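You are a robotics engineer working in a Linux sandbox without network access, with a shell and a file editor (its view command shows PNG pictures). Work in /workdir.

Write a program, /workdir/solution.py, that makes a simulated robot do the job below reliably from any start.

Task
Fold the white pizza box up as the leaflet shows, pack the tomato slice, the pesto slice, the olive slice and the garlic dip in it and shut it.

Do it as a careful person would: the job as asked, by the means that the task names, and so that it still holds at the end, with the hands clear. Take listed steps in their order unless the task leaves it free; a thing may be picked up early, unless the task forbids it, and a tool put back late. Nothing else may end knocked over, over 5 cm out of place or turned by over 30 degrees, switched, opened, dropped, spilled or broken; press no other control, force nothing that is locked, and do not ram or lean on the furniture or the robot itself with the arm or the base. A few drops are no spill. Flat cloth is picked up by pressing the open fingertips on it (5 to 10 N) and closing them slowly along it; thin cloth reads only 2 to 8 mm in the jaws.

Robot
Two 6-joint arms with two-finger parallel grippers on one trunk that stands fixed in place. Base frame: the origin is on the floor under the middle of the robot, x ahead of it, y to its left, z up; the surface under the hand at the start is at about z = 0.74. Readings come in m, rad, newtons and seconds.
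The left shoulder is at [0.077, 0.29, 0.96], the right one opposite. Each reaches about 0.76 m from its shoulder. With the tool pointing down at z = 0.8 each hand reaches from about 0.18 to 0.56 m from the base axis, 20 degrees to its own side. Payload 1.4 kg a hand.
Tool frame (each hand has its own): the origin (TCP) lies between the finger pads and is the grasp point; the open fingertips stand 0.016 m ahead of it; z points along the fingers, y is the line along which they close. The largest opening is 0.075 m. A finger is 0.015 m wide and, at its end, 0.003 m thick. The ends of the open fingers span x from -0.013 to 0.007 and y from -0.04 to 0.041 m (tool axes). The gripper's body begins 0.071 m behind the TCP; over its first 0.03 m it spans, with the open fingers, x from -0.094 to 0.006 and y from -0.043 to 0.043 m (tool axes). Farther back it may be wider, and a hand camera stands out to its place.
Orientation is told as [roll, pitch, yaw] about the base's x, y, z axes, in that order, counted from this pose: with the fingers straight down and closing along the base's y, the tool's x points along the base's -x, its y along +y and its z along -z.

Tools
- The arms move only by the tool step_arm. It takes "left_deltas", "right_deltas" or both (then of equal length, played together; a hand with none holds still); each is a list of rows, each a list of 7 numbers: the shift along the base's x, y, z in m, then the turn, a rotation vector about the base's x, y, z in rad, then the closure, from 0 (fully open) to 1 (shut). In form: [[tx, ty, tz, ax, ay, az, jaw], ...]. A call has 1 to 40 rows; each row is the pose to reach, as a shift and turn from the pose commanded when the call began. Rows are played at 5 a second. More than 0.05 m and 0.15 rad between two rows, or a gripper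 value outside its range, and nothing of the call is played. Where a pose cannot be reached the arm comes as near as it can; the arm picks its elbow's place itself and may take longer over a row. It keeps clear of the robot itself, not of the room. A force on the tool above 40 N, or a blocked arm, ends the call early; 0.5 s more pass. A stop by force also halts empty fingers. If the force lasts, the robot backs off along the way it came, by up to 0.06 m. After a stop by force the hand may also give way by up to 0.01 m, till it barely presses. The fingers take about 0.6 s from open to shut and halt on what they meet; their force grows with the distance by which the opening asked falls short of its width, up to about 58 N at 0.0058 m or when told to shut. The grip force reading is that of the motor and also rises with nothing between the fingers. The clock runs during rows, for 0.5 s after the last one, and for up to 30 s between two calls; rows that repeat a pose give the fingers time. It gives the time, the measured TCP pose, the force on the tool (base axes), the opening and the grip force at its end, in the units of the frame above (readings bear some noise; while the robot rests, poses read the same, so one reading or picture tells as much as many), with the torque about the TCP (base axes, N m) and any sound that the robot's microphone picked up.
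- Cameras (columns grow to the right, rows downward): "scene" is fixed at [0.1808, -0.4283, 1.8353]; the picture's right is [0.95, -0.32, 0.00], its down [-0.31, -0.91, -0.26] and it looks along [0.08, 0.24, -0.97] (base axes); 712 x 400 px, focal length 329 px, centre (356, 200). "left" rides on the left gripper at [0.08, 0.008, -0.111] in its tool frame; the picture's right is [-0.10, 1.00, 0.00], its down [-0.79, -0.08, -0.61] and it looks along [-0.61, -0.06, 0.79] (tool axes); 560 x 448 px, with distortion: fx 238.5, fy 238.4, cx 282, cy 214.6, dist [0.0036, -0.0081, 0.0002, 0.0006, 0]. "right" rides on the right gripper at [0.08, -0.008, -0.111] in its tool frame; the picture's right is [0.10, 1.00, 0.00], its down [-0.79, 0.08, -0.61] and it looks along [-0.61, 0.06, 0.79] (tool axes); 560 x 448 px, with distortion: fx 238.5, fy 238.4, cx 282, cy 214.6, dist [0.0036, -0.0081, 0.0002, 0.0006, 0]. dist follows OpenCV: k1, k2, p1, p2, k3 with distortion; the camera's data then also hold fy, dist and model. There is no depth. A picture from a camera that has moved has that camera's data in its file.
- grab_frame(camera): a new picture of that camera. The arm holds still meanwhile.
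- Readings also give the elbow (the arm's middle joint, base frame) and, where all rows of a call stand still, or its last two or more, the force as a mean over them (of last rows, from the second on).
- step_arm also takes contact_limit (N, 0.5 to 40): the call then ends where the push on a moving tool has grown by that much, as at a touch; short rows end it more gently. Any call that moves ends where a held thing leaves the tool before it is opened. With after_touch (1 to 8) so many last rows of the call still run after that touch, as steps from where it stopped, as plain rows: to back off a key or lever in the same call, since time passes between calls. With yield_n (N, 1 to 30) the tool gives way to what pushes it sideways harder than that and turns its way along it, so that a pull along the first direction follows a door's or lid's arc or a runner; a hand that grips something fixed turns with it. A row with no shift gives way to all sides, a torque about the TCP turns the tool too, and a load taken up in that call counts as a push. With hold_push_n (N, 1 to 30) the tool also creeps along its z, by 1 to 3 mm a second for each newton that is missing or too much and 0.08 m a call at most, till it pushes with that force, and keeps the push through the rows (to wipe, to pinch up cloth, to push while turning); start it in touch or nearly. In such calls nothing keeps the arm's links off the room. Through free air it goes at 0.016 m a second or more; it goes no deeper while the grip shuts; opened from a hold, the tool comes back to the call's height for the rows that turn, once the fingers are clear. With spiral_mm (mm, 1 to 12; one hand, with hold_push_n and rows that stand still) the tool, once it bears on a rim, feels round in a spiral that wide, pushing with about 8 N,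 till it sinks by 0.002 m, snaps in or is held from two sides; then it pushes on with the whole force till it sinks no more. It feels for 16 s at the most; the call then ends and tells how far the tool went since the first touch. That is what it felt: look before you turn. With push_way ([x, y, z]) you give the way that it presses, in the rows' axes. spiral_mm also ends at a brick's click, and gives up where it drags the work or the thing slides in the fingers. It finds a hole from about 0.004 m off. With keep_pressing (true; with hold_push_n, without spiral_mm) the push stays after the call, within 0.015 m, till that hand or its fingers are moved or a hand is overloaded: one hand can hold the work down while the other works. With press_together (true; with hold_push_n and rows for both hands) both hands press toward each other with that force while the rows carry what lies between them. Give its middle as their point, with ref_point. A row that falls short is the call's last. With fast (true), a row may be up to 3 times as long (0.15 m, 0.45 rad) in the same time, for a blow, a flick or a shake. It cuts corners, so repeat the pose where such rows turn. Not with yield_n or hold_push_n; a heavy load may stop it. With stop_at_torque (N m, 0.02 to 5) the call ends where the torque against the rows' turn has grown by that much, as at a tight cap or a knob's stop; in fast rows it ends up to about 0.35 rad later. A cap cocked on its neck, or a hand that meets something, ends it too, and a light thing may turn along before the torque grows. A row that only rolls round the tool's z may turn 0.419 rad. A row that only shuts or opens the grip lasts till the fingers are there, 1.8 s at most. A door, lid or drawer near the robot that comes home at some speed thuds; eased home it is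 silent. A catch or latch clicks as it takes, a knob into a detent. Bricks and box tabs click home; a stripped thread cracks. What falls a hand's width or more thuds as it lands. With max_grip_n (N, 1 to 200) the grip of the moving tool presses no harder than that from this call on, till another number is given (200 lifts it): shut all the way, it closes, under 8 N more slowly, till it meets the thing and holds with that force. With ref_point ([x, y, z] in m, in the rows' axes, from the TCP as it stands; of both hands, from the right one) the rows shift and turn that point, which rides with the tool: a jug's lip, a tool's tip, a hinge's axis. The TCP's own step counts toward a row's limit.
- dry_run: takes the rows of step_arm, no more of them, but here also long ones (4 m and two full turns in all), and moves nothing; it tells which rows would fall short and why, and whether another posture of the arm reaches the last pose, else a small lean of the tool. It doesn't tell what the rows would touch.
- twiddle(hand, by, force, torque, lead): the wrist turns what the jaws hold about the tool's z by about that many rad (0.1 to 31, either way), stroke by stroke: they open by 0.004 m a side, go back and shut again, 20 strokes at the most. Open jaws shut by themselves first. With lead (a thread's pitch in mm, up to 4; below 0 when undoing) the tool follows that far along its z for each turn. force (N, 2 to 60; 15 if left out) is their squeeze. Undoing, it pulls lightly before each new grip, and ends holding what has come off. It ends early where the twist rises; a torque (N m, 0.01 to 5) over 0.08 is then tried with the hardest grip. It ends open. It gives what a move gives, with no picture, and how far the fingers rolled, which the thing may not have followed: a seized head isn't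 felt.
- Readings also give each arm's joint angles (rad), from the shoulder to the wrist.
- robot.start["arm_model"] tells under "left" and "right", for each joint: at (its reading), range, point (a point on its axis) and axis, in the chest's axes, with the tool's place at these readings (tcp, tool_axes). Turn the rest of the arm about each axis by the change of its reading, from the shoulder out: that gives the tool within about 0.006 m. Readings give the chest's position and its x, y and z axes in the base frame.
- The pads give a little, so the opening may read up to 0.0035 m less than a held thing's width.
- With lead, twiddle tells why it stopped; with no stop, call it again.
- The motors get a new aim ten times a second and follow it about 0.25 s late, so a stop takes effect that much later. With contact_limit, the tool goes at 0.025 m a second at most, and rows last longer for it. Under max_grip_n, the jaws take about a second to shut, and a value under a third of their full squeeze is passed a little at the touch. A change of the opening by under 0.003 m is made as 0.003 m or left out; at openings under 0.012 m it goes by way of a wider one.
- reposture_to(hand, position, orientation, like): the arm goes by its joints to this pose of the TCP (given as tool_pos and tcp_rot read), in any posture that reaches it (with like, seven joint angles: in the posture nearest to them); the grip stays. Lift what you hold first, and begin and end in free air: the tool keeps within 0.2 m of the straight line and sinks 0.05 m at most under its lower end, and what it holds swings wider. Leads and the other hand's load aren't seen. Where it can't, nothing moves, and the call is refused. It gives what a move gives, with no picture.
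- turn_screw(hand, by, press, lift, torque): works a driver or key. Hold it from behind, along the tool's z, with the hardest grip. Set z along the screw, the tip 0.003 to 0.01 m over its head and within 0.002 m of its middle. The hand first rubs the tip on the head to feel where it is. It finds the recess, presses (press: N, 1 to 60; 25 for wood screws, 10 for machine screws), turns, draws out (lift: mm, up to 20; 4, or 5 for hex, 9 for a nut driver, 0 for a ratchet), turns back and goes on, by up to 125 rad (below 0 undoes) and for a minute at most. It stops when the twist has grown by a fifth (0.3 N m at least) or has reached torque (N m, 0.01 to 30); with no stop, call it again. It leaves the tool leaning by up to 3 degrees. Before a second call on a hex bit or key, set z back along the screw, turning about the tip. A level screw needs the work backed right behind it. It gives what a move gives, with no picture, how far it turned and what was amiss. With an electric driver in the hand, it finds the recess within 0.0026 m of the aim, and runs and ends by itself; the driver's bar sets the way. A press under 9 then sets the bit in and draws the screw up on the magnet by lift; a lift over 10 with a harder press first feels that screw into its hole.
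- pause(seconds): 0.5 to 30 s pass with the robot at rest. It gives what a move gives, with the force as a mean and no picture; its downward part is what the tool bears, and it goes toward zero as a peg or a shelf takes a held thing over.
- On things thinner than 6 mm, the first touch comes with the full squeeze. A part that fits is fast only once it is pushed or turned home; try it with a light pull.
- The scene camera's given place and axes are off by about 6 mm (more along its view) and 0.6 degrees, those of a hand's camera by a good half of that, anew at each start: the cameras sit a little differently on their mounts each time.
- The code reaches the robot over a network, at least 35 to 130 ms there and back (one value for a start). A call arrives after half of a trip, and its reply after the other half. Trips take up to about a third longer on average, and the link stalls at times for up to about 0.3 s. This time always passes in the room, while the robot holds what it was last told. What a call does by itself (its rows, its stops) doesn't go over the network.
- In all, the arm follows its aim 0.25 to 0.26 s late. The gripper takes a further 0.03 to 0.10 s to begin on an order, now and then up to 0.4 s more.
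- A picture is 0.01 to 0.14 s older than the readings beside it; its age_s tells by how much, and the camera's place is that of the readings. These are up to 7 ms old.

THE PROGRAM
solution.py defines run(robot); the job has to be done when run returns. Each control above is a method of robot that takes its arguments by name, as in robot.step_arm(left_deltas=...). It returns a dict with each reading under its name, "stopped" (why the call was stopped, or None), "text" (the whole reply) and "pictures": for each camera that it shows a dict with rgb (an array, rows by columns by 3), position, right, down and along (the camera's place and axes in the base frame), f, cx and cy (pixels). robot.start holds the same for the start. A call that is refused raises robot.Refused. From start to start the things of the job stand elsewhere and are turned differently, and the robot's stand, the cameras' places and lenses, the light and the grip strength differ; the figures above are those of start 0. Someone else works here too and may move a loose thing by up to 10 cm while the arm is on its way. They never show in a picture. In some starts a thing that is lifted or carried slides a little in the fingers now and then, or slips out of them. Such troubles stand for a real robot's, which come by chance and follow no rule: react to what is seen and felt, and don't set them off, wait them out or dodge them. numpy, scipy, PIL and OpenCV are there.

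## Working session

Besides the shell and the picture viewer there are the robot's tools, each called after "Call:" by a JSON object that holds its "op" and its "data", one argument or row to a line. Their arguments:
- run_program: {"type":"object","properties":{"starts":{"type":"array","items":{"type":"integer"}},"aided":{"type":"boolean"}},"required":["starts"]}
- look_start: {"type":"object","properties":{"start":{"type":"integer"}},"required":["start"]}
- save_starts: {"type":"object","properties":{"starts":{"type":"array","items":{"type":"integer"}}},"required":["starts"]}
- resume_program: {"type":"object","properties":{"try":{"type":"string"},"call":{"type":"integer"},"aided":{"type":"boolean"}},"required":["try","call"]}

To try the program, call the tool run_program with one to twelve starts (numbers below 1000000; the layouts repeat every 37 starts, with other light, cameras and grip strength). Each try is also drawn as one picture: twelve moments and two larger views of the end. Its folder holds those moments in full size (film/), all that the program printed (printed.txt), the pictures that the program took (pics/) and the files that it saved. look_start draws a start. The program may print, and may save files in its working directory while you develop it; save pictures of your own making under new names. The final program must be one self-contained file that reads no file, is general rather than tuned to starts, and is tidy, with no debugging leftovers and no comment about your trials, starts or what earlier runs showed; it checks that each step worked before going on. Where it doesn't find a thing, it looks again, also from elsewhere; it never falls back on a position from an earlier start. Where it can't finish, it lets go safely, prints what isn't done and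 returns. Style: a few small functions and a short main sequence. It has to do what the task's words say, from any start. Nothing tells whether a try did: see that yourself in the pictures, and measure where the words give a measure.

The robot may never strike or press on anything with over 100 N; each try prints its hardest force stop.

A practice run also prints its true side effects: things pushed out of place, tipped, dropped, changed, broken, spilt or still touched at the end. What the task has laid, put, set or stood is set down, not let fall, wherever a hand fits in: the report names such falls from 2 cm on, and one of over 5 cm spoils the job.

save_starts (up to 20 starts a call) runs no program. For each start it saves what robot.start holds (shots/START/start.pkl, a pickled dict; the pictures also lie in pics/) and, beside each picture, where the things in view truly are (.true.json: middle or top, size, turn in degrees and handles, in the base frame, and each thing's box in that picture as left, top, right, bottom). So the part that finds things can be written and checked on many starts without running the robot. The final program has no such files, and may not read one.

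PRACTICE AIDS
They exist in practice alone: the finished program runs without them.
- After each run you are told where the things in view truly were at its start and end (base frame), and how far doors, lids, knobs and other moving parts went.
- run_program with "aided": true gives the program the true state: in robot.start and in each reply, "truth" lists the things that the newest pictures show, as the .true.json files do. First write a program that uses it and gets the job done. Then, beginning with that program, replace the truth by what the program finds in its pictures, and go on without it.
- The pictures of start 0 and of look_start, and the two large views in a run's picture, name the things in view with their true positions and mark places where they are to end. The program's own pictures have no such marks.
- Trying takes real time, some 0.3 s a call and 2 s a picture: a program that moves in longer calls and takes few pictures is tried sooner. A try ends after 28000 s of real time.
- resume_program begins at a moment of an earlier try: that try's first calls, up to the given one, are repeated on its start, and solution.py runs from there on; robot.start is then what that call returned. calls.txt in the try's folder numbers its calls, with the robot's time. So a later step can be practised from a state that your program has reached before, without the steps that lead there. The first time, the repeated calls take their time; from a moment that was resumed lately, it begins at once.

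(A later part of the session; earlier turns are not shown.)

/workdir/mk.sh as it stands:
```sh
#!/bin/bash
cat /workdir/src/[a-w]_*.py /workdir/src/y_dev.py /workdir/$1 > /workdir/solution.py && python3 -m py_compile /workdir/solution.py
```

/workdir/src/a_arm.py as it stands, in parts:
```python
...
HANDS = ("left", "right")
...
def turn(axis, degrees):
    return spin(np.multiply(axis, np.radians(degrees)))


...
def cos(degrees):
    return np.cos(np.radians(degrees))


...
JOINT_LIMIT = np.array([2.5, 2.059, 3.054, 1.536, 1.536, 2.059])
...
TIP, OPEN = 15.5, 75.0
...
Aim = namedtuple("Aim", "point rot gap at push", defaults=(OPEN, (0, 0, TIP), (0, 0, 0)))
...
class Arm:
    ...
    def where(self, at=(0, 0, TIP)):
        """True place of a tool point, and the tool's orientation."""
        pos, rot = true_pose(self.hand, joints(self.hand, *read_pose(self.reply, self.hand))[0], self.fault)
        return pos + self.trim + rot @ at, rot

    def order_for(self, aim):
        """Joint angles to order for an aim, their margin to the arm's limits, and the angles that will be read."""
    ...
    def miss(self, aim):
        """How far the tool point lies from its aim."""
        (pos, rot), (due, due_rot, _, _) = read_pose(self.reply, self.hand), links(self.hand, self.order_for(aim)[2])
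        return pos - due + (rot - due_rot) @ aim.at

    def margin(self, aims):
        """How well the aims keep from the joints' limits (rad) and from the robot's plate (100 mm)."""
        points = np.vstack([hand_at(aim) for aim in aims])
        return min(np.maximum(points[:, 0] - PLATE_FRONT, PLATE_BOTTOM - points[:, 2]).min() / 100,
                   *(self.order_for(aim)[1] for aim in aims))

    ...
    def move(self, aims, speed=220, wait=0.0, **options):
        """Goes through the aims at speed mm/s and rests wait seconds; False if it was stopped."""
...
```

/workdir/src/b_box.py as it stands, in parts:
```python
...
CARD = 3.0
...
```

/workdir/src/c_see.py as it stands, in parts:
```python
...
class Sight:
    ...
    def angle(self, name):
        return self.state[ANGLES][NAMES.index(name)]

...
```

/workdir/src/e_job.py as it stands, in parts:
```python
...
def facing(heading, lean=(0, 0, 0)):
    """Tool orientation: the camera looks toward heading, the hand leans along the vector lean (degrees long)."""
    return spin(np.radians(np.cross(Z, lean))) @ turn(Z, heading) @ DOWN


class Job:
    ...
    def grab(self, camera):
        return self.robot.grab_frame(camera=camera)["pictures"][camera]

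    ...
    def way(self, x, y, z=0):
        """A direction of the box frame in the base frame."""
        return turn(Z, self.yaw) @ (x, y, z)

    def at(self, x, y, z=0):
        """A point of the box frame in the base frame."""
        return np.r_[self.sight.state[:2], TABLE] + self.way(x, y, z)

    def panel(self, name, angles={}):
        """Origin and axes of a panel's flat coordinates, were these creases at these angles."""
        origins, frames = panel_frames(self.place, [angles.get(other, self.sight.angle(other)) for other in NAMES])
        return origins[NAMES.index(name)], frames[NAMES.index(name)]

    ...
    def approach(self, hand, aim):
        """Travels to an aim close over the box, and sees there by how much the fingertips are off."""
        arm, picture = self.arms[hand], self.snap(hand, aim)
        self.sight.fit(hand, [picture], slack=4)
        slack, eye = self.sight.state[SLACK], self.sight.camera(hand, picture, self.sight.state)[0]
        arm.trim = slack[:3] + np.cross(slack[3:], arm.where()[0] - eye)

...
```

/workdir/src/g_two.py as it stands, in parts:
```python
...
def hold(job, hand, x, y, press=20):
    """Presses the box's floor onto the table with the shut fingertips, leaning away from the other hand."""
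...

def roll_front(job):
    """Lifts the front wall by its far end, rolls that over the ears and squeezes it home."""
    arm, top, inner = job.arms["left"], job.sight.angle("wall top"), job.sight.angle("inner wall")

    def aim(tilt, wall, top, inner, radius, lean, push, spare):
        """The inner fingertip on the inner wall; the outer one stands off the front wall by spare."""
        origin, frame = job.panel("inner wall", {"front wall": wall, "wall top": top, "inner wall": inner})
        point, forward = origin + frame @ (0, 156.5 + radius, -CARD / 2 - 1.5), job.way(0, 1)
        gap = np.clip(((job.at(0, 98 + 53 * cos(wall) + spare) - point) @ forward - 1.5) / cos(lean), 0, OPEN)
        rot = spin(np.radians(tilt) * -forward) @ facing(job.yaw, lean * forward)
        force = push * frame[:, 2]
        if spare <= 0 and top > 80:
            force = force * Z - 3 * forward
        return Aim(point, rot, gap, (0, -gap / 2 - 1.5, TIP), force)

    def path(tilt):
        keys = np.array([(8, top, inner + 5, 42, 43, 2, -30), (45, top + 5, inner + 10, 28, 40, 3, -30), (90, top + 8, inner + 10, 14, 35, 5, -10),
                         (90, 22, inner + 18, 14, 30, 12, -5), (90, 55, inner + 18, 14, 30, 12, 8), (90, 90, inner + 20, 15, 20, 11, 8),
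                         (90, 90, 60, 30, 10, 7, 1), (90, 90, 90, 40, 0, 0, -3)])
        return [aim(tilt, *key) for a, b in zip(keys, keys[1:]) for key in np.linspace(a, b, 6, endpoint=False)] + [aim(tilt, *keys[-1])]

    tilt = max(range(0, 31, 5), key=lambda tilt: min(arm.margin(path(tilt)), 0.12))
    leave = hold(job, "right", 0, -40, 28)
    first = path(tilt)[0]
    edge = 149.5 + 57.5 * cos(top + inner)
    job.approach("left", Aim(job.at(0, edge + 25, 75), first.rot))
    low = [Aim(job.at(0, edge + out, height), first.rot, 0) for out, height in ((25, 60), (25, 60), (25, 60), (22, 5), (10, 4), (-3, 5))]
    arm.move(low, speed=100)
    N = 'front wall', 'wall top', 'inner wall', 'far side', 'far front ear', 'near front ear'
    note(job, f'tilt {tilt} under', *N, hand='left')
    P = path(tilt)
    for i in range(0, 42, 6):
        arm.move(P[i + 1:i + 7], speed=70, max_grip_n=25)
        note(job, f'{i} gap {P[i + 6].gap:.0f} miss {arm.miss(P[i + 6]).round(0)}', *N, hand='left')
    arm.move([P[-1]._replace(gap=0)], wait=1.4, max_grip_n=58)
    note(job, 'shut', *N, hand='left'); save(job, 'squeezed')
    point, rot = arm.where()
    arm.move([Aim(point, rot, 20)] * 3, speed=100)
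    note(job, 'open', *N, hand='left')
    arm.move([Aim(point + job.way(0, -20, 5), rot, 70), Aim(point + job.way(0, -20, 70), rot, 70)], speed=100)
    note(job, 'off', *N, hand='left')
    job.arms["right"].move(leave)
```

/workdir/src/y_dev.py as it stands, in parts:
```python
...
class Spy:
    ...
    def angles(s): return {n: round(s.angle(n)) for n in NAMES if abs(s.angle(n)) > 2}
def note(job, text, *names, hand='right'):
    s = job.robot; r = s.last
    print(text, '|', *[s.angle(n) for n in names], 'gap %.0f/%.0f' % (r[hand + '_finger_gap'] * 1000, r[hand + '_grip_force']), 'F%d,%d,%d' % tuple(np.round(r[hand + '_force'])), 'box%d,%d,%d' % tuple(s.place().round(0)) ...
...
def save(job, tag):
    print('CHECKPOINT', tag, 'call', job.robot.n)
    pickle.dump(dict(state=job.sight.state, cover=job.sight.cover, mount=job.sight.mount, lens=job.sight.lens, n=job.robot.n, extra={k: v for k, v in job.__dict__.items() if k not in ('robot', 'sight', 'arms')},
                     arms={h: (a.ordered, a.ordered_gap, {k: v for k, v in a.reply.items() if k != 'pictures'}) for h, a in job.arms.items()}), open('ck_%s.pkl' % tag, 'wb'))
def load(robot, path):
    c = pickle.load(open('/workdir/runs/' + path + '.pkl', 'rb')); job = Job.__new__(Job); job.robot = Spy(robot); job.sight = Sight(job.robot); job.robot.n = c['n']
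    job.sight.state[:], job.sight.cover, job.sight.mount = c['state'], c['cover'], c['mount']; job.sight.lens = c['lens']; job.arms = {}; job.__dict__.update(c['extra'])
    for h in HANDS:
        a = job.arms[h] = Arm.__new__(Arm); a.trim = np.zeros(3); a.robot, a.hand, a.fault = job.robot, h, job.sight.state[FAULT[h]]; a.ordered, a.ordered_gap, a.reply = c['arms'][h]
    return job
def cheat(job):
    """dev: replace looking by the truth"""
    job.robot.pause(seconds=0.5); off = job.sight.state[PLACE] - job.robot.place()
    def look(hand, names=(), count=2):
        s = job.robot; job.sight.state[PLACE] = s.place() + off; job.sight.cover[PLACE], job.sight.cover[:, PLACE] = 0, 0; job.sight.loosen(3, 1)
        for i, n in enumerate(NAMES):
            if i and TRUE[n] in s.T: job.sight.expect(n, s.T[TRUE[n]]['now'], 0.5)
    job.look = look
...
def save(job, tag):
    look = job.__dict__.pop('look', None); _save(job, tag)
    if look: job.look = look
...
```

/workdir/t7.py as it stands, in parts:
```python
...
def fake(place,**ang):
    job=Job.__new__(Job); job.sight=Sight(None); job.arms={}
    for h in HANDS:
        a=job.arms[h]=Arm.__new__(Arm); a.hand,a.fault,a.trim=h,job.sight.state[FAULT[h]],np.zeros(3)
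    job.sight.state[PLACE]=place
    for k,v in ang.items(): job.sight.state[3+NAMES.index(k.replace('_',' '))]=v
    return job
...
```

Call:
{"op": "resume_program", "data": {
  "try": "052_start8",
  "call": 294,
  "aided": true
}}

```text
start 8: the program crashed; ended at 781 s after 7 calls; force stops 0; side effects: slice box roll is still touched; picture: runs/054_start8/film.png
truly, at the start (base frame, m): white pizza box middle [0.399, -0.154, 0.741], turned -171.0 degrees; tomato slice middle [0.366, 0.359, 0.749], turned 42.0 degrees; white pizza box inside top [0.399, -0.156, 0.743], turned -171.0 degrees; pesto slice middle [0.314, 0.171, 0.749], turned 22.0 degrees; olive slice middle [0.558, 0.223, 0.749], turned 63.0 degrees; garlic dip middle [0.426, 0.245, 0.751], turned -50.0 degrees; white pizza box right front ear middle [0.263, -0.052, 0.741], turned to -0.0 degrees (shut 90.0, open 0.0); white pizza box front wall middle [0.38, -0.032, 0.741], turned to -0.0 degrees (shut 90.0, open 0.0); white pizza box wall top middle [0.375, -0.003, 0.741], turned to -0.0 degrees (shut 90.0, open 0.0); white pizza box right side middle [0.282, -0.173, 0.741], turned to 0.0 degrees (shut 90.0, open 0.0); white pizza box inner wall middle [0.371, 0.026, 0.741], turned to -0.0 degrees (shut 90.0, open 0.0); white pizza box left front ear middle [0.497, -0.015, 0.741], turned to -0.0 degrees (shut 90.0, open 0.0); white pizza box left side middle [0.516, -0.136, 0.741], turned to 0.0 degrees (shut 90.0, open 0.0); white pizza box right back ear middle [0.302, -0.294, 0.741], turned to 0.0 degrees (shut 90.0, open 0.0); white pizza box back wall middle [0.418, -0.276, 0.741], turned to -0.0 degrees (shut 90.0, open 0.0); white pizza box left back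 ear middle [0.535, -0.257, 0.741], turned to 0.0 degrees (shut 90.0, open 0.0)
truly, at the end (base frame, m): white pizza box middle [0.377, -0.107, 0.742], turned -180.0 degrees; tomato slice middle [0.366, 0.359, 0.749], turned 42.0 degrees; white pizza box inside top [0.377, -0.109, 0.743], turned -180.0 degrees; pesto slice middle [0.314, 0.171, 0.749], turned 22.0 degrees; olive slice middle [0.558, 0.223, 0.749], turned 63.0 degrees; garlic dip middle [0.426, 0.245, 0.751], turned -50.0 degrees; white pizza box right front ear middle [0.314, -0.014, 0.768], turned to 89.6 degrees (shut 90.0, open 0.0); white pizza box left front ear middle [0.439, -0.014, 0.768], turned to 89.6 degrees (shut 90.0, open 0.0); white pizza box inner wall middle [0.376, -0.019, 0.771], turned to 105.7 degrees (shut 90.0, open 0.0); white pizza box front wall middle [0.376, -0.01, 0.768], turned to 89.6 degrees (shut 90.0, open 0.0); white pizza box wall top middle [0.376, -0.014, 0.796], turned to 70.4 degrees (shut 90.0, open 0.0); white pizza box right side middle [0.285, -0.108, 0.768], turned to 89.0 degrees (shut 90.0, open 0.0); white pizza box left side middle [0.469, -0.107, 0.768], turned to 89.0 degrees (shut 90.0, open 0.0); white pizza box left back ear middle [0.474, -0.229, 0.768], turned to -8.7 degrees (shut 90.0, open 0.0); white pizza box right back ear middle [0.279, -0.23, 0.768], turned to -13.0 degrees (shut 90.0, open 0.0); white pizza box back wall middle [0.377, -0.231, 0.742], turned to -0.1 degrees (shut 90.0, open 0.0)
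truly, parts that move: white pizza box right front ear turns from 90 (shut) to 0 (open) degrees: -0 at the start, -0 to 90 on the way, 89.6 at the end; white pizza box front wall turns from 90 (shut) to 0 (open) degrees: -0 at the start, -0 to 90.5 on the way, 89.6 at the end; white pizza box wall top turns from 90 (shut) to 0 (open) degrees: -0 at the start, -0 to 70.4 on the way, 70.4 at the end; white pizza box right side turns from 90 (shut) to 0 (open) degrees: 0 at the start, 0 to 89.3 on the way, 89 at the end; white pizza box inner wall turns from 90 (shut) to 0 (open) degrees: -0 at the start, -0 to 129.2 on the way, 105.7 at the end; white pizza box left front ear turns from 90 (shut) to 0 (open) degrees: -0 at the start, -0 to 90.2 on the way, 89.6 at the end; white pizza box left side turns from 90 (shut) to 0 (open) degrees: 0 at the start, 0 to 89.2 on the way, 89 at the end; white pizza box right back ear turns from 90 (shut) to 0 (open) degrees: 0 at the start, -13 to 0 on the way, -13 at the end
push 30 miss [-0.4 -2.1 -5.7] | 90.5 60.6 119.0 90.0 gap 0/44 F0,0,29 box377,-107,0 
   ! 301  left hand out of reach, approached as far as the arm can: row 1 (row 1: the arm can't take that pose from this posture; short by 0.0 m and 0.052 rad)
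Traceback (most recent call last):
  File "solution.py", line 1096, in run
    arm.play([(arm.ordered, gap)] * 4, dict(max_grip_n=20))
    ~~~~~~~~^^^^^^^^^^^^^^^^^^^^^^^^^^^^^^^^^^^^^^^^^^^^^^^
  File "solution.py", line 212, in play
    raise Failed(f"the {self.hand} arm falls short of its aim")
<run_path>.Failed: the left arm falls short of its aim
```

```bash
cd /workdir; cat > x2.py <<'E'
HEEL = np.array([-90., 0, -71])
def run(robot):
    job=load(robot,'053_start8/ck_squeezed'); cheat(job)
    N = 'front wall', 'wall top', 'inner wall', 'far front ear'
    arm = job.arms['left']
    rot = facing(job.yaw, job.way(28, 0))
    def aim(height, push=0, gap=13): return Aim(job.at(65, 91.5, 58 + height), rot, gap, HEEL, -push * Z)
    print(arm.margin([aim(0, 35)]))
    point, r = arm.where()
    arm.move([Aim(point, r, 13)] * 3 + [aim(20)], speed=60, max_grip_n=20)
    loc = lambda t: turn(Z, -job.yaw) @ (t - job.at(0, 0))
    for h in (15, 8, 0, -8):
        arm.move([aim(h)], speed=60)
        note(job, f'h {h} heel {loc(arm.where(HEEL)[0])} tip {loc(arm.where()[0])}', *N, hand='left')
    job.grab('left')
    for push in (15, 25, 32, 37):
        arm.move([aim(0, push)] * 3, speed=60)
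        note(job, f'push {push} heel {loc(arm.where(HEEL)[0])} tip {loc(arm.where()[0])}', *N, hand='left')
    for gap in (10, 7, 11, 7):
        arm.move([aim(0, push, gap)] * 5, speed=60)
        note(job, f'gap {gap} heel {loc(arm.where(HEEL)[0])}', *N, hand='left')
    arm.move([aim(0, 15, 8), aim(15, 0, 8)] + [aim(15, 0, 25)] * 3, speed=60)
    note(job, 'open', *N, hand='left')
E
./mk.sh x2.py
```

```text
(no output)
```

Call:
{"op": "resume_program", "data": {
  "try": "053_start8",
  "call": 299,
  "aided": true
}}

```text
start 8: the program crashed; ended at 775 s after 1 calls; force stops 0; side effects: slice box is still touched; slice box front is still touched; slice box inner is still touched; picture: runs/055_start8/film.png
truly, at the start (base frame, m): white pizza box middle [0.399, -0.154, 0.741], turned -171.0 degrees; tomato slice middle [0.366, 0.359, 0.749], turned 42.0 degrees; white pizza box inside top [0.399, -0.156, 0.743], turned -171.0 degrees; pesto slice middle [0.314, 0.171, 0.749], turned 22.0 degrees; olive slice middle [0.558, 0.223, 0.749], turned 63.0 degrees; garlic dip middle [0.426, 0.245, 0.751], turned -50.0 degrees; white pizza box right front ear middle [0.263, -0.052, 0.741], turned to -0.0 degrees (shut 90.0, open 0.0); white pizza box front wall middle [0.38, -0.032, 0.741], turned to -0.0 degrees (shut 90.0, open 0.0); white pizza box wall top middle [0.375, -0.003, 0.741], turned to -0.0 degrees (shut 90.0, open 0.0); white pizza box right side middle [0.282, -0.173, 0.741], turned to 0.0 degrees (shut 90.0, open 0.0); white pizza box inner wall middle [0.371, 0.026, 0.741], turned to -0.0 degrees (shut 90.0, open 0.0); white pizza box left front ear middle [0.497, -0.015, 0.741], turned to -0.0 degrees (shut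 90.0, open 0.0); white pizza box left side middle [0.516, -0.136, 0.741], turned to 0.0 degrees (shut 90.0, open 0.0); white pizza box right back ear middle [0.302, -0.294, 0.741], turned to 0.0 degrees (shut 90.0, open 0.0); white pizza box back wall middle [0.418, -0.276, 0.741], turned to -0.0 degrees (shut 90.0, open 0.0); white pizza box left back ear middle [0.535, -0.257, 0.741], turned to 0.0 degrees (shut 90.0, open 0.0)
truly, at the end (base frame, m): white pizza box middle [0.376, -0.105, 0.741], turned -180.0 degrees; tomato slice middle [0.366, 0.359, 0.749], turned 42.0 degrees; white pizza box inside top [0.376, -0.107, 0.743], turned -180.0 degrees; pesto slice middle [0.314, 0.171, 0.749], turned 22.0 degrees; olive slice middle [0.558, 0.223, 0.749], turned 63.0 degrees; garlic dip middle [0.426, 0.245, 0.751], turned -50.0 degrees; white pizza box inner wall middle [0.376, -0.015, 0.772], turned to 122.5 degrees (shut 90.0, open 0.0); white pizza box front wall middle [0.376, -0.009, 0.768], turned to 90.6 degrees (shut 90.0, open 0.0); white pizza box wall top middle [0.376, -0.012, 0.796], turned to 56.8 degrees (shut 90.0, open 0.0); white pizza box right front ear middle [0.314, -0.012, 0.768], turned to 90.0 degrees (shut 90.0, open 0.0); white pizza box left front ear middle [0.438, -0.012, 0.768], turned to 90.0 degrees (shut 90.0, open 0.0); white pizza box back wall middle [0.377, -0.228, 0.741], turned to 0.2 degrees (shut 90.0, open 0.0); white pizza box left side middle [0.468, -0.105, 0.768], turned to 90.2 degrees (shut 90.0, open 0.0); white pizza box right side middle [0.285, -0.105, 0.768], turned to 90.2 degrees (shut 90.0, open 0.0); white pizza box left back ear middle [0.472, -0.227, 0.768], turned to -8.7 degrees (shut 90.0, open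 0.0); white pizza box right back ear middle [0.278, -0.227, 0.768], turned to -13.0 degrees (shut 90.0, open 0.0)
truly, parts that move: white pizza box right front ear turns from 90 (shut) to 0 (open) degrees: -0 at the start, -0 to 90.1 on the way, 90 at the end; white pizza box front wall turns from 90 (shut) to 0 (open) degrees: -0 at the start, -0 to 90.6 on the way, 90.6 at the end; white pizza box wall top turns from 90 (shut) to 0 (open) degrees: -0 at the start, -0 to 56.8 on the way, 56.8 at the end; white pizza box right side turns from 90 (shut) to 0 (open) degrees: 0 at the start, 0 to 90.2 on the way, 90.2 at the end; white pizza box inner wall turns from 90 (shut) to 0 (open) degrees: -0 at the start, -0 to 127.9 on the way, 122.5 at the end; white pizza box left front ear turns from 90 (shut) to 0 (open) degrees: -0 at the start, -0 to 90.3 on the way, 90 at the end; white pizza box left side turns from 90 (shut) to 0 (open) degrees: 0 at the start, 0 to 90.2 on the way, 90.2 at the end; white pizza box right back ear turns from 90 (shut) to 0 (open) degrees: 0 at the start, -13 to 0 on the way, -13 at the end
-0.03278750779703454
Traceback (most recent call last):
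  File "solution.py", line 1091, in run
    arm.move([Aim(point, r, 13)] * 3 + [aim(20)], speed=60, max_grip_n=20)
    ~~~~~~~~^^^^^^^^^^^^^^^^^^^^^^^^^^^^^^^^^^^^^^^^^^^^^^^^^^^^^^^^^^^^^^
  File "solution.py", line 196, in move
    raise Failed(f"the {self.hand} arm does not reach {np.round(aim.point)}")
<run_path>.Failed: the left arm does not reach [448. -11. 818.]
```

```bash
cd /workdir; cat > t10.py <<'E'
from t7 import *
HEEL = np.array([-90., 0, -71])
for hand in HANDS:
  print(hand)
  for yaw in (-20,0,20):
    for x in (340,360,385):
        row=''
        for y in (-160,-130,-100,-70,-40):
            job=fake((x,y,yaw)); arm=job.arms[hand]
            for lean in (23,30):
                rot = facing(job.yaw, job.way(lean, 0))
                a=Aim(job.at(45, 91.5, 58), rot, 13, HEEL, -35 * Z)
                row+='%5.2f '%arm.margin([a])
            row+='| '
        print(yaw,x,row)
job=fake((385,-100,0)); a=Aim(job.at(45, 91.5, 58), facing(0,(25,0,0)), 13, HEEL, -35 * Z)
print(np.degrees(job.arms['left'].order_for(a)[0]), np.degrees(JOINT_LIMIT))
E
python3 t10.py
```

```text
left
-20 340 -0.18 -0.31 |  0.02 -0.29 |  0.16 -0.09 |  0.26  0.04 |  0.33  0.13 | 
-20 360 -0.25 -0.45 | -0.19 -0.30 |  0.06 -0.31 |  0.17 -0.07 |  0.26  0.04 | 
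-20 385 -0.43 -0.63 | -0.23 -0.43 | -0.20 -0.31 |  0.04 -0.32 |  0.15 -0.11 | 
0 340  0.24  0.04 |  0.34  0.17 |  0.42  0.25 |  0.43  0.31 |  0.43  0.36 | 
0 360  0.14 -0.20 |  0.26  0.06 |  0.35  0.17 |  0.41  0.24 |  0.46  0.29 | 
0 385 -0.11 -0.21 |  0.13 -0.22 |  0.24  0.03 |  0.32  0.13 |  0.38  0.20 | 
20 340  0.12  0.25 |  0.12  0.25 |  0.12  0.25 |  0.12  0.25 |  0.12  0.25 | 
20 360  0.32  0.38 |  0.32  0.45 |  0.32  0.45 |  0.32  0.45 |  0.32  0.45 | 
20 385  0.35  0.24 |  0.47  0.35 |  0.53  0.41 |  0.57  0.45 |  0.57  0.48 | 
right
-20 340  0.59  0.45 |  0.56  0.42 |  0.52  0.38 |  0.46  0.33 |  0.39  0.26 | 
-20 360  0.52  0.37 |  0.49  0.34 |  0.44  0.30 |  0.38  0.23 |  0.25  0.13 | 
-20 385  0.43  0.27 |  0.39  0.23 |  0.34  0.17 |  0.23  0.07 |  0.05 -0.11 | 
0 340  0.43  0.38 |  0.43  0.34 |  0.43  0.29 |  0.39  0.22 |  0.30  0.12 | 
0 360  0.49  0.32 |  0.44  0.27 |  0.38  0.21 |  0.31  0.13 |  0.22 -0.01 | 
0 385  0.41  0.23 |  0.35  0.17 |  0.29  0.09 |  0.20 -0.03 |  0.06 -0.22 | 
20 340  0.12  0.25 |  0.12  0.25 |  0.12  0.25 |  0.12  0.19 |  0.12  0.09 | 
20 360  0.32  0.33 |  0.32  0.27 |  0.32  0.20 |  0.31  0.12 |  0.22 -0.00 | 
20 385  0.44  0.25 |  0.38  0.19 |  0.31  0.11 |  0.23  0.01 |  0.11 -0.21 | 
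[-40.02057646  72.71307422  54.72719474  73.69201903 -16.82273062
 -37.00855088] [143.23944878 117.97201002 174.98131063  88.00631733  88.00631733
 117.97201002]
```

```bash
cd /workdir; sed -i 's/job.way(28, 0)/job.way(25, 0)/; s/job.at(65, 91.5/job.at(48, 91.5/' x2.py; ./mk.sh x2.py
```

```text
(no output)
```

Call:
{"op": "resume_program", "data": {
  "try": "053_start8",
  "call": 299,
  "aided": true
}}

```text
start 8: the program ran to its end; ended at 795 s after 16 calls; force stops 5, the hardest at 51 N; side effects: slice box roll is still touched; picture: runs/056_start8/film.png
truly, at the start (base frame, m): white pizza box middle [0.399, -0.154, 0.741], turned -171.0 degrees; tomato slice middle [0.366, 0.359, 0.749], turned 42.0 degrees; white pizza box inside top [0.399, -0.156, 0.743], turned -171.0 degrees; pesto slice middle [0.314, 0.171, 0.749], turned 22.0 degrees; olive slice middle [0.558, 0.223, 0.749], turned 63.0 degrees; garlic dip middle [0.426, 0.245, 0.751], turned -50.0 degrees; white pizza box right front ear middle [0.263, -0.052, 0.741], turned to -0.0 degrees (shut 90.0, open 0.0); white pizza box front wall middle [0.38, -0.032, 0.741], turned to -0.0 degrees (shut 90.0, open 0.0); white pizza box wall top middle [0.375, -0.003, 0.741], turned to -0.0 degrees (shut 90.0, open 0.0); white pizza box right side middle [0.282, -0.173, 0.741], turned to 0.0 degrees (shut 90.0, open 0.0); white pizza box inner wall middle [0.371, 0.026, 0.741], turned to -0.0 degrees (shut 90.0, open 0.0); white pizza box left front ear middle [0.497, -0.015, 0.741], turned to -0.0 degrees (shut 90.0, open 0.0); white pizza box left side middle [0.516, -0.136, 0.741], turned to 0.0 degrees (shut 90.0, open 0.0); white pizza box right back ear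 middle [0.302, -0.294, 0.741], turned to 0.0 degrees (shut 90.0, open 0.0); white pizza box back wall middle [0.418, -0.276, 0.741], turned to -0.0 degrees (shut 90.0, open 0.0); white pizza box left back ear middle [0.535, -0.257, 0.741], turned to 0.0 degrees (shut 90.0, open 0.0)
truly, at the end (base frame, m): white pizza box middle [0.364, -0.107, 0.741], turned -178.0 degrees; tomato slice middle [0.366, 0.359, 0.749], turned 42.0 degrees; white pizza box inside top [0.364, -0.109, 0.743], turned -178.0 degrees; pesto slice middle [0.314, 0.171, 0.749], turned 22.0 degrees; olive slice middle [0.558, 0.223, 0.749], turned 63.0 degrees; garlic dip middle [0.426, 0.245, 0.751], turned -50.0 degrees; white pizza box right front ear middle [0.298, -0.017, 0.768], turned to 89.6 degrees (shut 90.0, open 0.0); white pizza box front wall middle [0.36, -0.011, 0.768], turned to 89.5 degrees (shut 90.0, open 0.0); white pizza box inner wall middle [0.36, -0.018, 0.769], turned to 90.7 degrees (shut 90.0, open 0.0); white pizza box wall top middle [0.36, -0.014, 0.795], turned to 88.5 degrees (shut 90.0, open 0.0); white pizza box back wall middle [0.369, -0.231, 0.741], turned to 0.0 degrees (shut 90.0, open 0.0); white pizza box left side middle [0.455, -0.104, 0.768], turned to 89.2 degrees (shut 90.0, open 0.0); white pizza box right side middle [0.272, -0.111, 0.768], turned to 89.2 degrees (shut 90.0, open 0.0); white pizza box left back ear middle [0.465, -0.226, 0.768], turned to -8.7 degrees (shut 90.0, open 0.0); white pizza box right back ear middle [0.27, -0.233, 0.768], turned to -13.0 degrees (shut 90.0, open 0.0); white pizza box lid middle [0.373, -0.349, 0.742], turned to -0.0 degrees (shut 90.0, open 0.0)
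truly, parts that move: white pizza box right front ear turns from 90 (shut) to 0 (open) degrees: -0 at the start, -0 to 90 on the way, 89.6 at the end; white pizza box front wall turns from 90 (shut) to 0 (open) degrees: -0 at the start, -0 to 90.6 on the way, 89.5 at the end; white pizza box wall top turns from 90 (shut) to 0 (open) degrees: -0 at the start, -0 to 89.7 on the way, 88.5 at the end; white pizza box right side turns from 90 (shut) to 0 (open) degrees: 0 at the start, 0 to 90.2 on the way, 89.2 at the end; white pizza box inner wall turns from 90 (shut) to 0 (open) degrees: -0 at the start, -0 to 123.8 on the way, 90.7 at the end; white pizza box left front ear turns from 90 (shut) to 0 (open) degrees: -0 at the start, -0 to -0 on the way, -0 at the end; white pizza box left side turns from 90 (shut) to 0 (open) degrees: 0 at the start, 0 to 90.2 on the way, 89.2 at the end; white pizza box right back ear turns from 90 (shut) to 0 (open) degrees: 0 at the start, -13 to 0 on the way, -13 at the end
0.1797643045387356
h 15 heel [70.8 88.9 77.8] tip [-40.9  87.4  22.1] | 90.5 51.4 123.0 nan gap 12/7 F7,2,2 box369,-107,3 
h 8 heel [64.6 88.7 69.9] tip [-49.1  87.5  18.4] | 90.5 53.0 122.6 nan gap 12/7 F5,2,5 box369,-107,3 
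h 0 heel [61.8 88.7 65. ] tip [-52.9  87.2  15.8] | 90.5 53.9 121.7 nan gap 12/5 F4,4,9 box369,-107,3 
h -8 heel [61.7 88.8 63.5] tip [-53.1  87.7  14.4] | 90.5 55.1 121.0 nan gap 12/4 F4,2,17 box369,-107,3 
push 15 heel [60.2 89.2 59.7] tip [-54.8  89.4  11.3] | 89.8 69.5 108.5 nan gap 12/4 F5,1,20 box369,-107,3 
push 25 heel [59.1 90.5 55.2] tip [-56.   90.7   7. ] | 89.8 69.6 108.4 nan gap 12/4 F7,1,28 box369,-107,3 
push 32 heel [58.6 90.9 52.9] tip [-56.8  91.4   5.4] | 90.1 69.3 108.8 nan gap 12/3 F2,2,34 box369,-107,3 
   ! 310 stopped in row 3 (left hand): the force on the tool passed its limit at 42 N 
push 37 heel [62.7 89.1 62.8] tip [-51.6  89.3  12.6] | 89.8 69.4 108.8 nan gap 12/3 F2,-1,15 box368,-106,3 
   ! 311 stopped in row 5 (left hand): the force on the tool passed its limit at 51 N 
gap 10 heel [63.  90.7 62.4] | 90.0 69.4 110.6 nan gap 9/14 F1,1,15 box368,-106,2 
   ! 312 stopped in row 4 (left hand): the force on the tool passed its limit at 47 N  heard: click, click
gap 7 heel [63.2 90.9 61.8] | 89.6 82.9 97.6 nan gap 9/21 F3,-1,12 box367,-105,2 
   ! 313 stopped in row 4 (left hand): the force on the tool passed its limit at 49 N 
gap 11 heel [63.  93.7 60.7] | 89.5 89.1 90.6 nan gap 19/0 F2,0,15 box367,-106,2 
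   ! 314 stopped in row 4 (left hand): the force on the tool passed its limit at 51 N 
gap 7 heel [62.9 90.1 60.4] | 89.5 89.7 90.1 nan gap 10/1 F-2,2,15 box367,-106,2 
open | 89.5 88.5 90.7 nan gap 25/0 F2,-1,4 box364,-107,2
```

```bash
cd /workdir; python3 - <<'E'
p='src/g_two.py'; s=open(p).read()
i=s.index('def roll_front')
s=s[:i]+'''def roll_front(job):
    """Lifts the front wall by its far end, rolls that over the ears and presses the tabs home."""
    arm, top, inner = job.arms["left"], job.sight.angle("wall top"), job.sight.angle("inner wall")

    def aim(x, tilt, wall, top, inner, radius, lean, push, spare):
        """The inner fingertip on the inner wall; the outer one stands off the front wall by spare."""
        origin, frame = job.panel("inner wall", {"front wall": wall, "wall top": top, "inner wall": inner})
        point, forward = origin + frame @ (x, 156.5 + radius, -CARD / 2 - 1.5), job.way(0, 1)
        gap = np.clip(((job.at(0, 98 + 53 * cos(wall) + spare) - point) @ forward - 1.5) / cos(lean), 0, OPEN)
        force = push * frame[:, 2]
        if spare <= 0 and wall > 89:
            force = force * Z - 3 * forward
        return Aim(point, turn(forward, tilt) @ facing(job.yaw, lean * forward), gap, (-3, -gap / 2 - 1.5, TIP), force)

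    def heel(push, gap, height=0):
        return Aim(job.at(55, 92.5, 58 + height), facing(job.yaw, job.way(26, 0)), gap, HEEL, -push * Z)

    keys = np.array([(0, 0, 8, top, inner + 5, 42, 43, 2, -30), (-20, 3, 45, top + 8, inner + 12, 38, 40, 4, -20),
                     (-45, 12, 90, 20, inner + 30, 37, 30, 5, 10), (-55, 20, 90, 25, 75, 37, 22, 7, 2),
                     (-58, 26, 90, 30, 115, 36, 6, 7, 0), (-58, 26, 90, 55, 120, 34, 0, 0, -1)])
    path = [aim(*key) for a, b in zip(keys, keys[1:]) for key in np.linspace(a, b, 7)[1:]]
    first = aim(*keys[0])
    print(arm.margin(path), arm.margin([heel(30, 8)]))
    leave = hold(job, "right", 0, -40, 24)
    edge = 149.5 + 57.5 * cos(top + inner)
    job.approach("left", Aim(job.at(0, edge + 25, 75), first.rot))
    low = [Aim(job.at(0, edge + out, height), first.rot, 0) for out, height in ((25, 60), (25, 60), (25, 60), (22, 5), (10, 4), (-3, 5))]
    arm.move(low, speed=100)
    N = 'front wall', 'wall top', 'inner wall'
    loc = lambda t: turn(Z, -job.yaw) @ (t - job.at(0, 0))
    for i in range(0, 30, 15):
        arm.move(path[i:i + 15], speed=70, max_grip_n=25)
        note(job, f'{i} gap {path[i + 14].gap:.0f} miss {arm.miss(path[i + 14]).round(0)}', *N, hand='left')
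    save(job, 'squeezed')
    for push, gap in ((8, 11), (16, 11), (16, 7), (21, 7), (26, 7), (26, 4), (26, 11), (26, 4), (30, 4)):
        arm.move([heel(push, gap)] * 5, speed=40, max_grip_n=25 if gap > 5 else 40)
        note(job, f'push {push} gap {gap} heel {loc(arm.where(HEEL)[0])} tip {loc(arm.where()[0])}', *N, hand='left')
        if 'click' in arm.reply['text']: print({k: v for k, v in arm.reply.items() if 'click' in str(v) and k != 'text'}); break
    arm.move([heel(10, 8), heel(0, 8, 5)] + [heel(0, 25, 5)] * 2 + [heel(0, 25, 60)], speed=100)
    note(job, 'off', *N, hand='left')
    job.arms["right"].move(leave)


HEEL = np.array([-93, 0, -64.7])
'''
open(p,'w').write(s)
E
cat > x2.py <<'E'
def run(robot):
    job=load(robot,'050_start8/ck_ears'); cheat(job)
    roll_front(job); print(job.robot.angles()); save(job,'front')
E
./mk.sh x2.py
```

```text
(no output)
```

Call:
{"op": "resume_program", "data": {
  "try": "050_start8",
  "call": 284,
  "aided": true
}}

```text
start 8: the program crashed; ended at 781 s after 18 calls; force stops 0; side effects: slice box is still touched; slice box front is still touched; slice box inner is still touched; slice box roll is still touched; picture: runs/057_start8/film.png
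truly, at the start (base frame, m): white pizza box middle [0.399, -0.154, 0.741], turned -171.0 degrees; tomato slice middle [0.366, 0.359, 0.749], turned 42.0 degrees; white pizza box inside top [0.399, -0.156, 0.743], turned -171.0 degrees; pesto slice middle [0.314, 0.171, 0.749], turned 22.0 degrees; olive slice middle [0.558, 0.223, 0.749], turned 63.0 degrees; garlic dip middle [0.426, 0.245, 0.751], turned -50.0 degrees; white pizza box right front ear middle [0.263, -0.052, 0.741], turned to -0.0 degrees (shut 90.0, open 0.0); white pizza box front wall middle [0.38, -0.032, 0.741], turned to -0.0 degrees (shut 90.0, open 0.0); white pizza box wall top middle [0.375, -0.003, 0.741], turned to -0.0 degrees (shut 90.0, open 0.0); white pizza box right side middle [0.282, -0.173, 0.741], turned to 0.0 degrees (shut 90.0, open 0.0); white pizza box inner wall middle [0.371, 0.026, 0.741], turned to -0.0 degrees (shut 90.0, open 0.0); white pizza box left front ear middle [0.497, -0.015, 0.741], turned to -0.0 degrees (shut 90.0, open 0.0); white pizza box left side middle [0.516, -0.136, 0.741], turned to 0.0 degrees (shut 90.0, open 0.0); white pizza box right back ear middle [0.302, -0.294, 0.741], turned to 0.0 degrees (shut 90.0, open 0.0); white pizza box back wall middle [0.418, -0.276, 0.741], turned to -0.0 degrees (shut 90.0, open 0.0); white pizza box left back ear middle [0.535, -0.257, 0.741], turned to 0.0 degrees (shut 90.0, open 0.0)
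truly, at the end (base frame, m): white pizza box middle [0.376, -0.105, 0.741], turned -180.0 degrees; tomato slice middle [0.366, 0.359, 0.749], turned 42.0 degrees; white pizza box inside top [0.376, -0.107, 0.743], turned -180.0 degrees; pesto slice middle [0.314, 0.171, 0.749], turned 22.0 degrees; olive slice middle [0.558, 0.223, 0.749], turned 63.0 degrees; garlic dip middle [0.426, 0.245, 0.751], turned -50.0 degrees; white pizza box right front ear middle [0.313, -0.012, 0.768], turned to 89.6 degrees (shut 90.0, open 0.0); white pizza box inner wall middle [0.376, -0.015, 0.771], turned to 110.1 degrees (shut 90.0, open 0.0); white pizza box front wall middle [0.376, -0.009, 0.768], turned to 90.0 degrees (shut 90.0, open 0.0); white pizza box wall top middle [0.376, -0.012, 0.796], turned to 70.0 degrees (shut 90.0, open 0.0); white pizza box back wall middle [0.376, -0.228, 0.741], turned to 0.1 degrees (shut 90.0, open 0.0); white pizza box left side middle [0.468, -0.105, 0.768], turned to 89.6 degrees (shut 90.0, open 0.0); white pizza box right side middle [0.284, -0.105, 0.768], turned to 89.9 degrees (shut 90.0, open 0.0); white pizza box left front ear middle [0.438, -0.011, 0.768], turned to 89.6 degrees (shut 90.0, open 0.0); white pizza box left back ear middle [0.473, -0.227, 0.768], turned to -8.7 degrees (shut 90.0, open 0.0); white pizza box right back ear middle [0.278, -0.227, 0.768], turned to -13.0 degrees (shut 90.0, open 0.0)
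truly, parts that move: white pizza box right front ear turns from 90 (shut) to 0 (open) degrees: -0 at the start, -0 to 90.2 on the way, 89.6 at the end; white pizza box front wall turns from 90 (shut) to 0 (open) degrees: -0 at the start, -0 to 90.5 on the way, 90 at the end; white pizza box wall top turns from 90 (shut) to 0 (open) degrees: -0 at the start, -0 to 70.3 on the way, 70 at the end; white pizza box right side turns from 90 (shut) to 0 (open) degrees: 0 at the start, 0 to 90 on the way, 89.9 at the end; white pizza box inner wall turns from 90 (shut) to 0 (open) degrees: -0 at the start, -0 to 131.8 on the way, 110.1 at the end; white pizza box left front ear turns from 90 (shut) to 0 (open) degrees: -0 at the start, -0 to 90.2 on the way, 89.6 at the end; white pizza box left side turns from 90 (shut) to 0 (open) degrees: 0 at the start, 0 to 89.7 on the way, 89.6 at the end; white pizza box right back ear turns from 90 (shut) to 0 (open) degrees: 0 at the start, -13 to 0 on the way, -13 at the end
0.07601071037673135 0.09678480325437055
hold level -0.0 | gap 2/0 F0,-1,26 box376,-105,0 
0 gap 50 miss [10. -3. -2.] | 90.5 23.7 60.4 gap 49/1 F1,1,3 box376,-105,0 
15 gap 11 miss [ 2. -3.  3.] | 90.5 30.0 131.8 gap 16/20 F7,1,3 box376,-105,0 
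CHECKPOINT squeezed call 293
push 8 gap 11 heel [59.6 92.  59. ] tip [-58.7  90.9  26. ] | 90.5 42.0 127.7 gap 12/19 F9,0,11 box376,-105,0 
push 16 gap 11 heel [59.3 92.2 56.5] tip [-59.1  91.5  23.8] | 90.5 48.8 124.2 gap 12/10 F8,0,18 box376,-105,0 
push 16 gap 7 heel [58.9 92.4 55.7] tip [-59.4  93.1  22.7] | 90.5 56.4 122.2 gap 9/20 F3,2,17 box376,-105,0 
push 21 gap 7 heel [58.  92.4 54.6] tip [-60.3  93.5  21.8] | 90.5 59.2 120.2 gap 9/19 F7,1,21 box376,-105,0 
push 26 gap 7 heel [57.4 93.2 53.1] tip [-61.   94.3  20.4] | 90.5 60.0 119.5 gap 9/20 F8,-1,25 box376,-105,0 
push 26 gap 4 heel [57.4 93.4 52.7] tip [-61.   94.3  20.2] | 90.5 60.2 119.4 gap 8/33 F8,-1,26 box376,-105,0 
push 26 gap 11 heel [57.3 93.9 51.8] tip [-61.1  94.2  19.2] | 90.1 69.3 109.1 gap 11/0 F1,3,25 box376,-105,0 
push 26 gap 4 heel [56.9 93.1 51.7] tip [-61.5  94.4  19.3] | 90.1 70.3 109.8 gap 9/41 F3,2,25 box376,-105,0 
push 30 gap 4 heel [56.7 93.5 51. ] tip [-61.7  94.6  18.6] | 90.0 70.0 110.1 gap 9/41 F10,-1,28 box376,-105,0 
Traceback (most recent call last):
  File "solution.py", line 1086, in run
    roll_front(job); print(job.robot.angles()); save(job,'front')
    ~~~~~~~~~~^^^^^
  File "solution.py", line 1007, in roll_front
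    arm.move([heel(10, 8), heel(0, 8, 5)] + [heel(0, 25, 5)] * 2 + [heel(0, 25, 60)], speed=100)
    ~~~~~~~~^^^^^^^^^^^^^^^^^^^^^^^^^^^^^^^^^^^^^^^^^^^^^^^^^^^^^^^^^^^^^^^^^^^^^^^^^^^^^^^^^^^^
  File "solution.py", line 196, in move
    raise Failed(f"the {self.hand} arm does not reach {np.round(aim.point)}")
<run_path>.Failed: the left arm does not reach [438. -10. 858.]
```

```bash
cd /workdir; cat > x2.py <<'E'
def run(robot):
    job=load(robot,'057_start8/ck_squeezed'); cheat(job)
    N = 'front wall', 'wall top', 'inner wall'
    arm = job.arms['left']
    def heel(push, gap, height=0):
        return Aim(job.at(55, 92.5, 58 + height), facing(job.yaw, job.way(24, 0)), gap, HEEL, -push * Z)
    for push, gap, n in ((8, 12, 3), (18, 13, 3), (25, 13, 5), (25, 0, 10), (25, 0, 25), (28, 0, 5), (31, 0, 5), (33, 0, 5), (35, 0, 5), (37, 0, 5), (39, 0, 5)):
        arm.move([heel(push, gap)] * n, speed=40, max_grip_n=25 if gap else 7)
        note(job, f'push {push} gap {gap}', *N, hand='left')
        if 'click' in arm.reply['text']: print({k: v for k, v in arm.reply.items() if 'click' in str(v) and k != 'text'}); break
    arm.move([heel(10, 0), heel(0, 0, 5)] + [heel(0, 25, 5)] * 2, speed=100)
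    note(job, 'off', *N, hand='left')
E
./mk.sh x2.py
```

```text
(no output)
```

Call:
{"op": "resume_program", "data": {
  "try": "057_start8",
  "call": 293,
  "aided": true
}}

```text
start 8: the program ran to its end; ended at 792 s after 13 calls; force stops 0; side effects: slice box is still touched; slice box inner is still touched; picture: runs/058_start8/film.png
truly, at the start (base frame, m): white pizza box middle [0.399, -0.154, 0.741], turned -171.0 degrees; tomato slice middle [0.366, 0.359, 0.749], turned 42.0 degrees; white pizza box inside top [0.399, -0.156, 0.743], turned -171.0 degrees; pesto slice middle [0.314, 0.171, 0.749], turned 22.0 degrees; olive slice middle [0.558, 0.223, 0.749], turned 63.0 degrees; garlic dip middle [0.426, 0.245, 0.751], turned -50.0 degrees; white pizza box right front ear middle [0.263, -0.052, 0.741], turned to -0.0 degrees (shut 90.0, open 0.0); white pizza box front wall middle [0.38, -0.032, 0.741], turned to -0.0 degrees (shut 90.0, open 0.0); white pizza box wall top middle [0.375, -0.003, 0.741], turned to -0.0 degrees (shut 90.0, open 0.0); white pizza box right side middle [0.282, -0.173, 0.741], turned to 0.0 degrees (shut 90.0, open 0.0); white pizza box inner wall middle [0.371, 0.026, 0.741], turned to -0.0 degrees (shut 90.0, open 0.0); white pizza box left front ear middle [0.497, -0.015, 0.741], turned to -0.0 degrees (shut 90.0, open 0.0); white pizza box left side middle [0.516, -0.136, 0.741], turned to 0.0 degrees (shut 90.0, open 0.0); white pizza box right back ear middle [0.302, -0.294, 0.741], turned to 0.0 degrees (shut 90.0, open 0.0); white pizza box back wall middle [0.418, -0.276, 0.741], turned to -0.0 degrees (shut 90.0, open 0.0); white pizza box left back ear middle [0.535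, -0.257, 0.741], turned to 0.0 degrees (shut 90.0, open 0.0)
truly, at the end (base frame, m): white pizza box middle [0.376, -0.105, 0.741], turned -180.0 degrees; tomato slice middle [0.366, 0.359, 0.749], turned 42.0 degrees; white pizza box inside top [0.376, -0.107, 0.743], turned -180.0 degrees; pesto slice middle [0.314, 0.171, 0.749], turned 22.0 degrees; olive slice middle [0.558, 0.223, 0.749], turned 63.0 degrees; garlic dip middle [0.426, 0.245, 0.751], turned -50.0 degrees; white pizza box right front ear middle [0.313, -0.012, 0.768], turned to 89.5 degrees (shut 90.0, open 0.0); white pizza box inner wall middle [0.376, -0.024, 0.776], turned to 102.5 degrees (shut 90.0, open 0.0); white pizza box front wall middle [0.376, -0.007, 0.768], turned to 87.9 degrees (shut 90.0, open 0.0); white pizza box wall top middle [0.376, -0.009, 0.797], turned to 52.3 degrees (shut 90.0, open 0.0); white pizza box back wall middle [0.377, -0.228, 0.741], turned to 0.1 degrees (shut 90.0, open 0.0); white pizza box right side middle [0.284, -0.105, 0.768], turned to 89.5 degrees (shut 90.0, open 0.0); white pizza box left side middle [0.468, -0.105, 0.768], turned to 89.3 degrees (shut 90.0, open 0.0); white pizza box left front ear middle [0.438, -0.011, 0.768], turned to 89.5 degrees (shut 90.0, open 0.0); white pizza box left back ear middle [0.473, -0.227, 0.768], turned to -8.7 degrees (shut 90.0, open 0.0); white pizza box right back ear middle [0.278, -0.227, 0.768], turned to -13.0 degrees (shut 90.0, open 0.0)
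truly, parts that move: white pizza box right front ear turns from 90 (shut) to 0 (open) degrees: -0 at the start, -0 to 90.2 on the way, 89.5 at the end; white pizza box front wall turns from 90 (shut) to 0 (open) degrees: -0 at the start, -0 to 90.5 on the way, 87.9 at the end; white pizza box wall top turns from 90 (shut) to 0 (open) degrees: -0 at the start, -0 to 71.1 on the way, 52.3 at the end; white pizza box right side turns from 90 (shut) to 0 (open) degrees: 0 at the start, 0 to 89.8 on the way, 89.5 at the end; white pizza box inner wall turns from 90 (shut) to 0 (open) degrees: -0 at the start, -0 to 131.8 on the way, 102.5 at the end; white pizza box left front ear turns from 90 (shut) to 0 (open) degrees: -0 at the start, -0 to 90.2 on the way, 89.5 at the end; white pizza box left side turns from 90 (shut) to 0 (open) degrees: 0 at the start, 0 to 89.6 on the way, 89.3 at the end; white pizza box right back ear turns from 90 (shut) to 0 (open) degrees: 0 at the start, -13 to 0 on the way, -13 at the end
push 8 gap 12 | 90.5 43.6 126.5 gap 13/11 F8,1,13 box376,-105,0 
push 18 gap 13 | 90.5 42.2 126.6 gap 14/14 F3,-1,20 box376,-105,0 
push 25 gap 13 | 90.5 45.5 124.9 gap 14/11 F3,-2,26 box376,-105,0 
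push 25 gap 0 | 90.4 46.6 124.3 gap 14/10 F3,-1,26 box376,-105,0 
push 25 gap 0 | 90.4 48.1 123.5 gap 13/8 F2,-1,27 box376,-105,0 
push 28 gap 0 | 90.4 48.7 123.2 gap 13/8 F4,-2,27 box376,-105,0 
push 31 gap 0 | 90.4 49.7 122.5 gap 13/9 F4,-2,28 box376,-105,0 
push 33 gap 0 | 90.3 51.8 120.7 gap 13/8 F4,-1,28 box376,-105,0 
push 35 gap 0 | 89.9 58.9 114.2 gap 13/9 F2,-1,31 box376,-105,0 
push 37 gap 0 | 89.4 71.0 103.1 gap 13/9 F3,-1,32 box376,-105,0 
push 39 gap 0 | 89.4 71.1 102.9 gap 13/9 F-2,2,36 box376,-105,0 
off | 87.9 52.3 102.6 gap 25/1 F-1,0,0 box376,-105,0
```

```bash
cd /workdir; cat > x2.py <<'E'
def run(robot):
    job=load(robot,'057_start8/ck_squeezed'); cheat(job)
    N = 'front wall', 'wall top', 'inner wall'
    arm = job.arms['left']
    def heel(push, gap, height=0):
        return Aim(job.at(55, 92.5, 58 + height), facing(job.yaw, job.way(24, 0)), gap, HEEL, -push * Z)
    for push, gap, n, g in ((8, 0, 8, 58), (26, 0, 3, 58), (26, 11.5, 20, 58), (20, 0, 10, 13), (28, 0, 5, 13), (32, 0, 5, 13), (35, 0, 5, 13), (38, 0, 5, 13), (40, 0, 5, 13), (40, 0, 8, 20), (42, 0, 5, 20), (42, 0, 8, 35)):
        arm.move([heel(push, gap)] * n, speed=40, max_grip_n=g)
        note(job, f'push {push} gap {gap}', *N, hand='left')
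        if 'click' in arm.reply['text']: print({k: v for k, v in arm.reply.items() if 'click' in str(v) and k != 'text'}); break
    arm.move([heel(10, 0), heel(0, 0, 5)] + [heel(0, 25, 5)] * 2, speed=100)
    note(job, 'off', *N, hand='left')
E
./mk.sh x2.py
```

```text
(no output)
```

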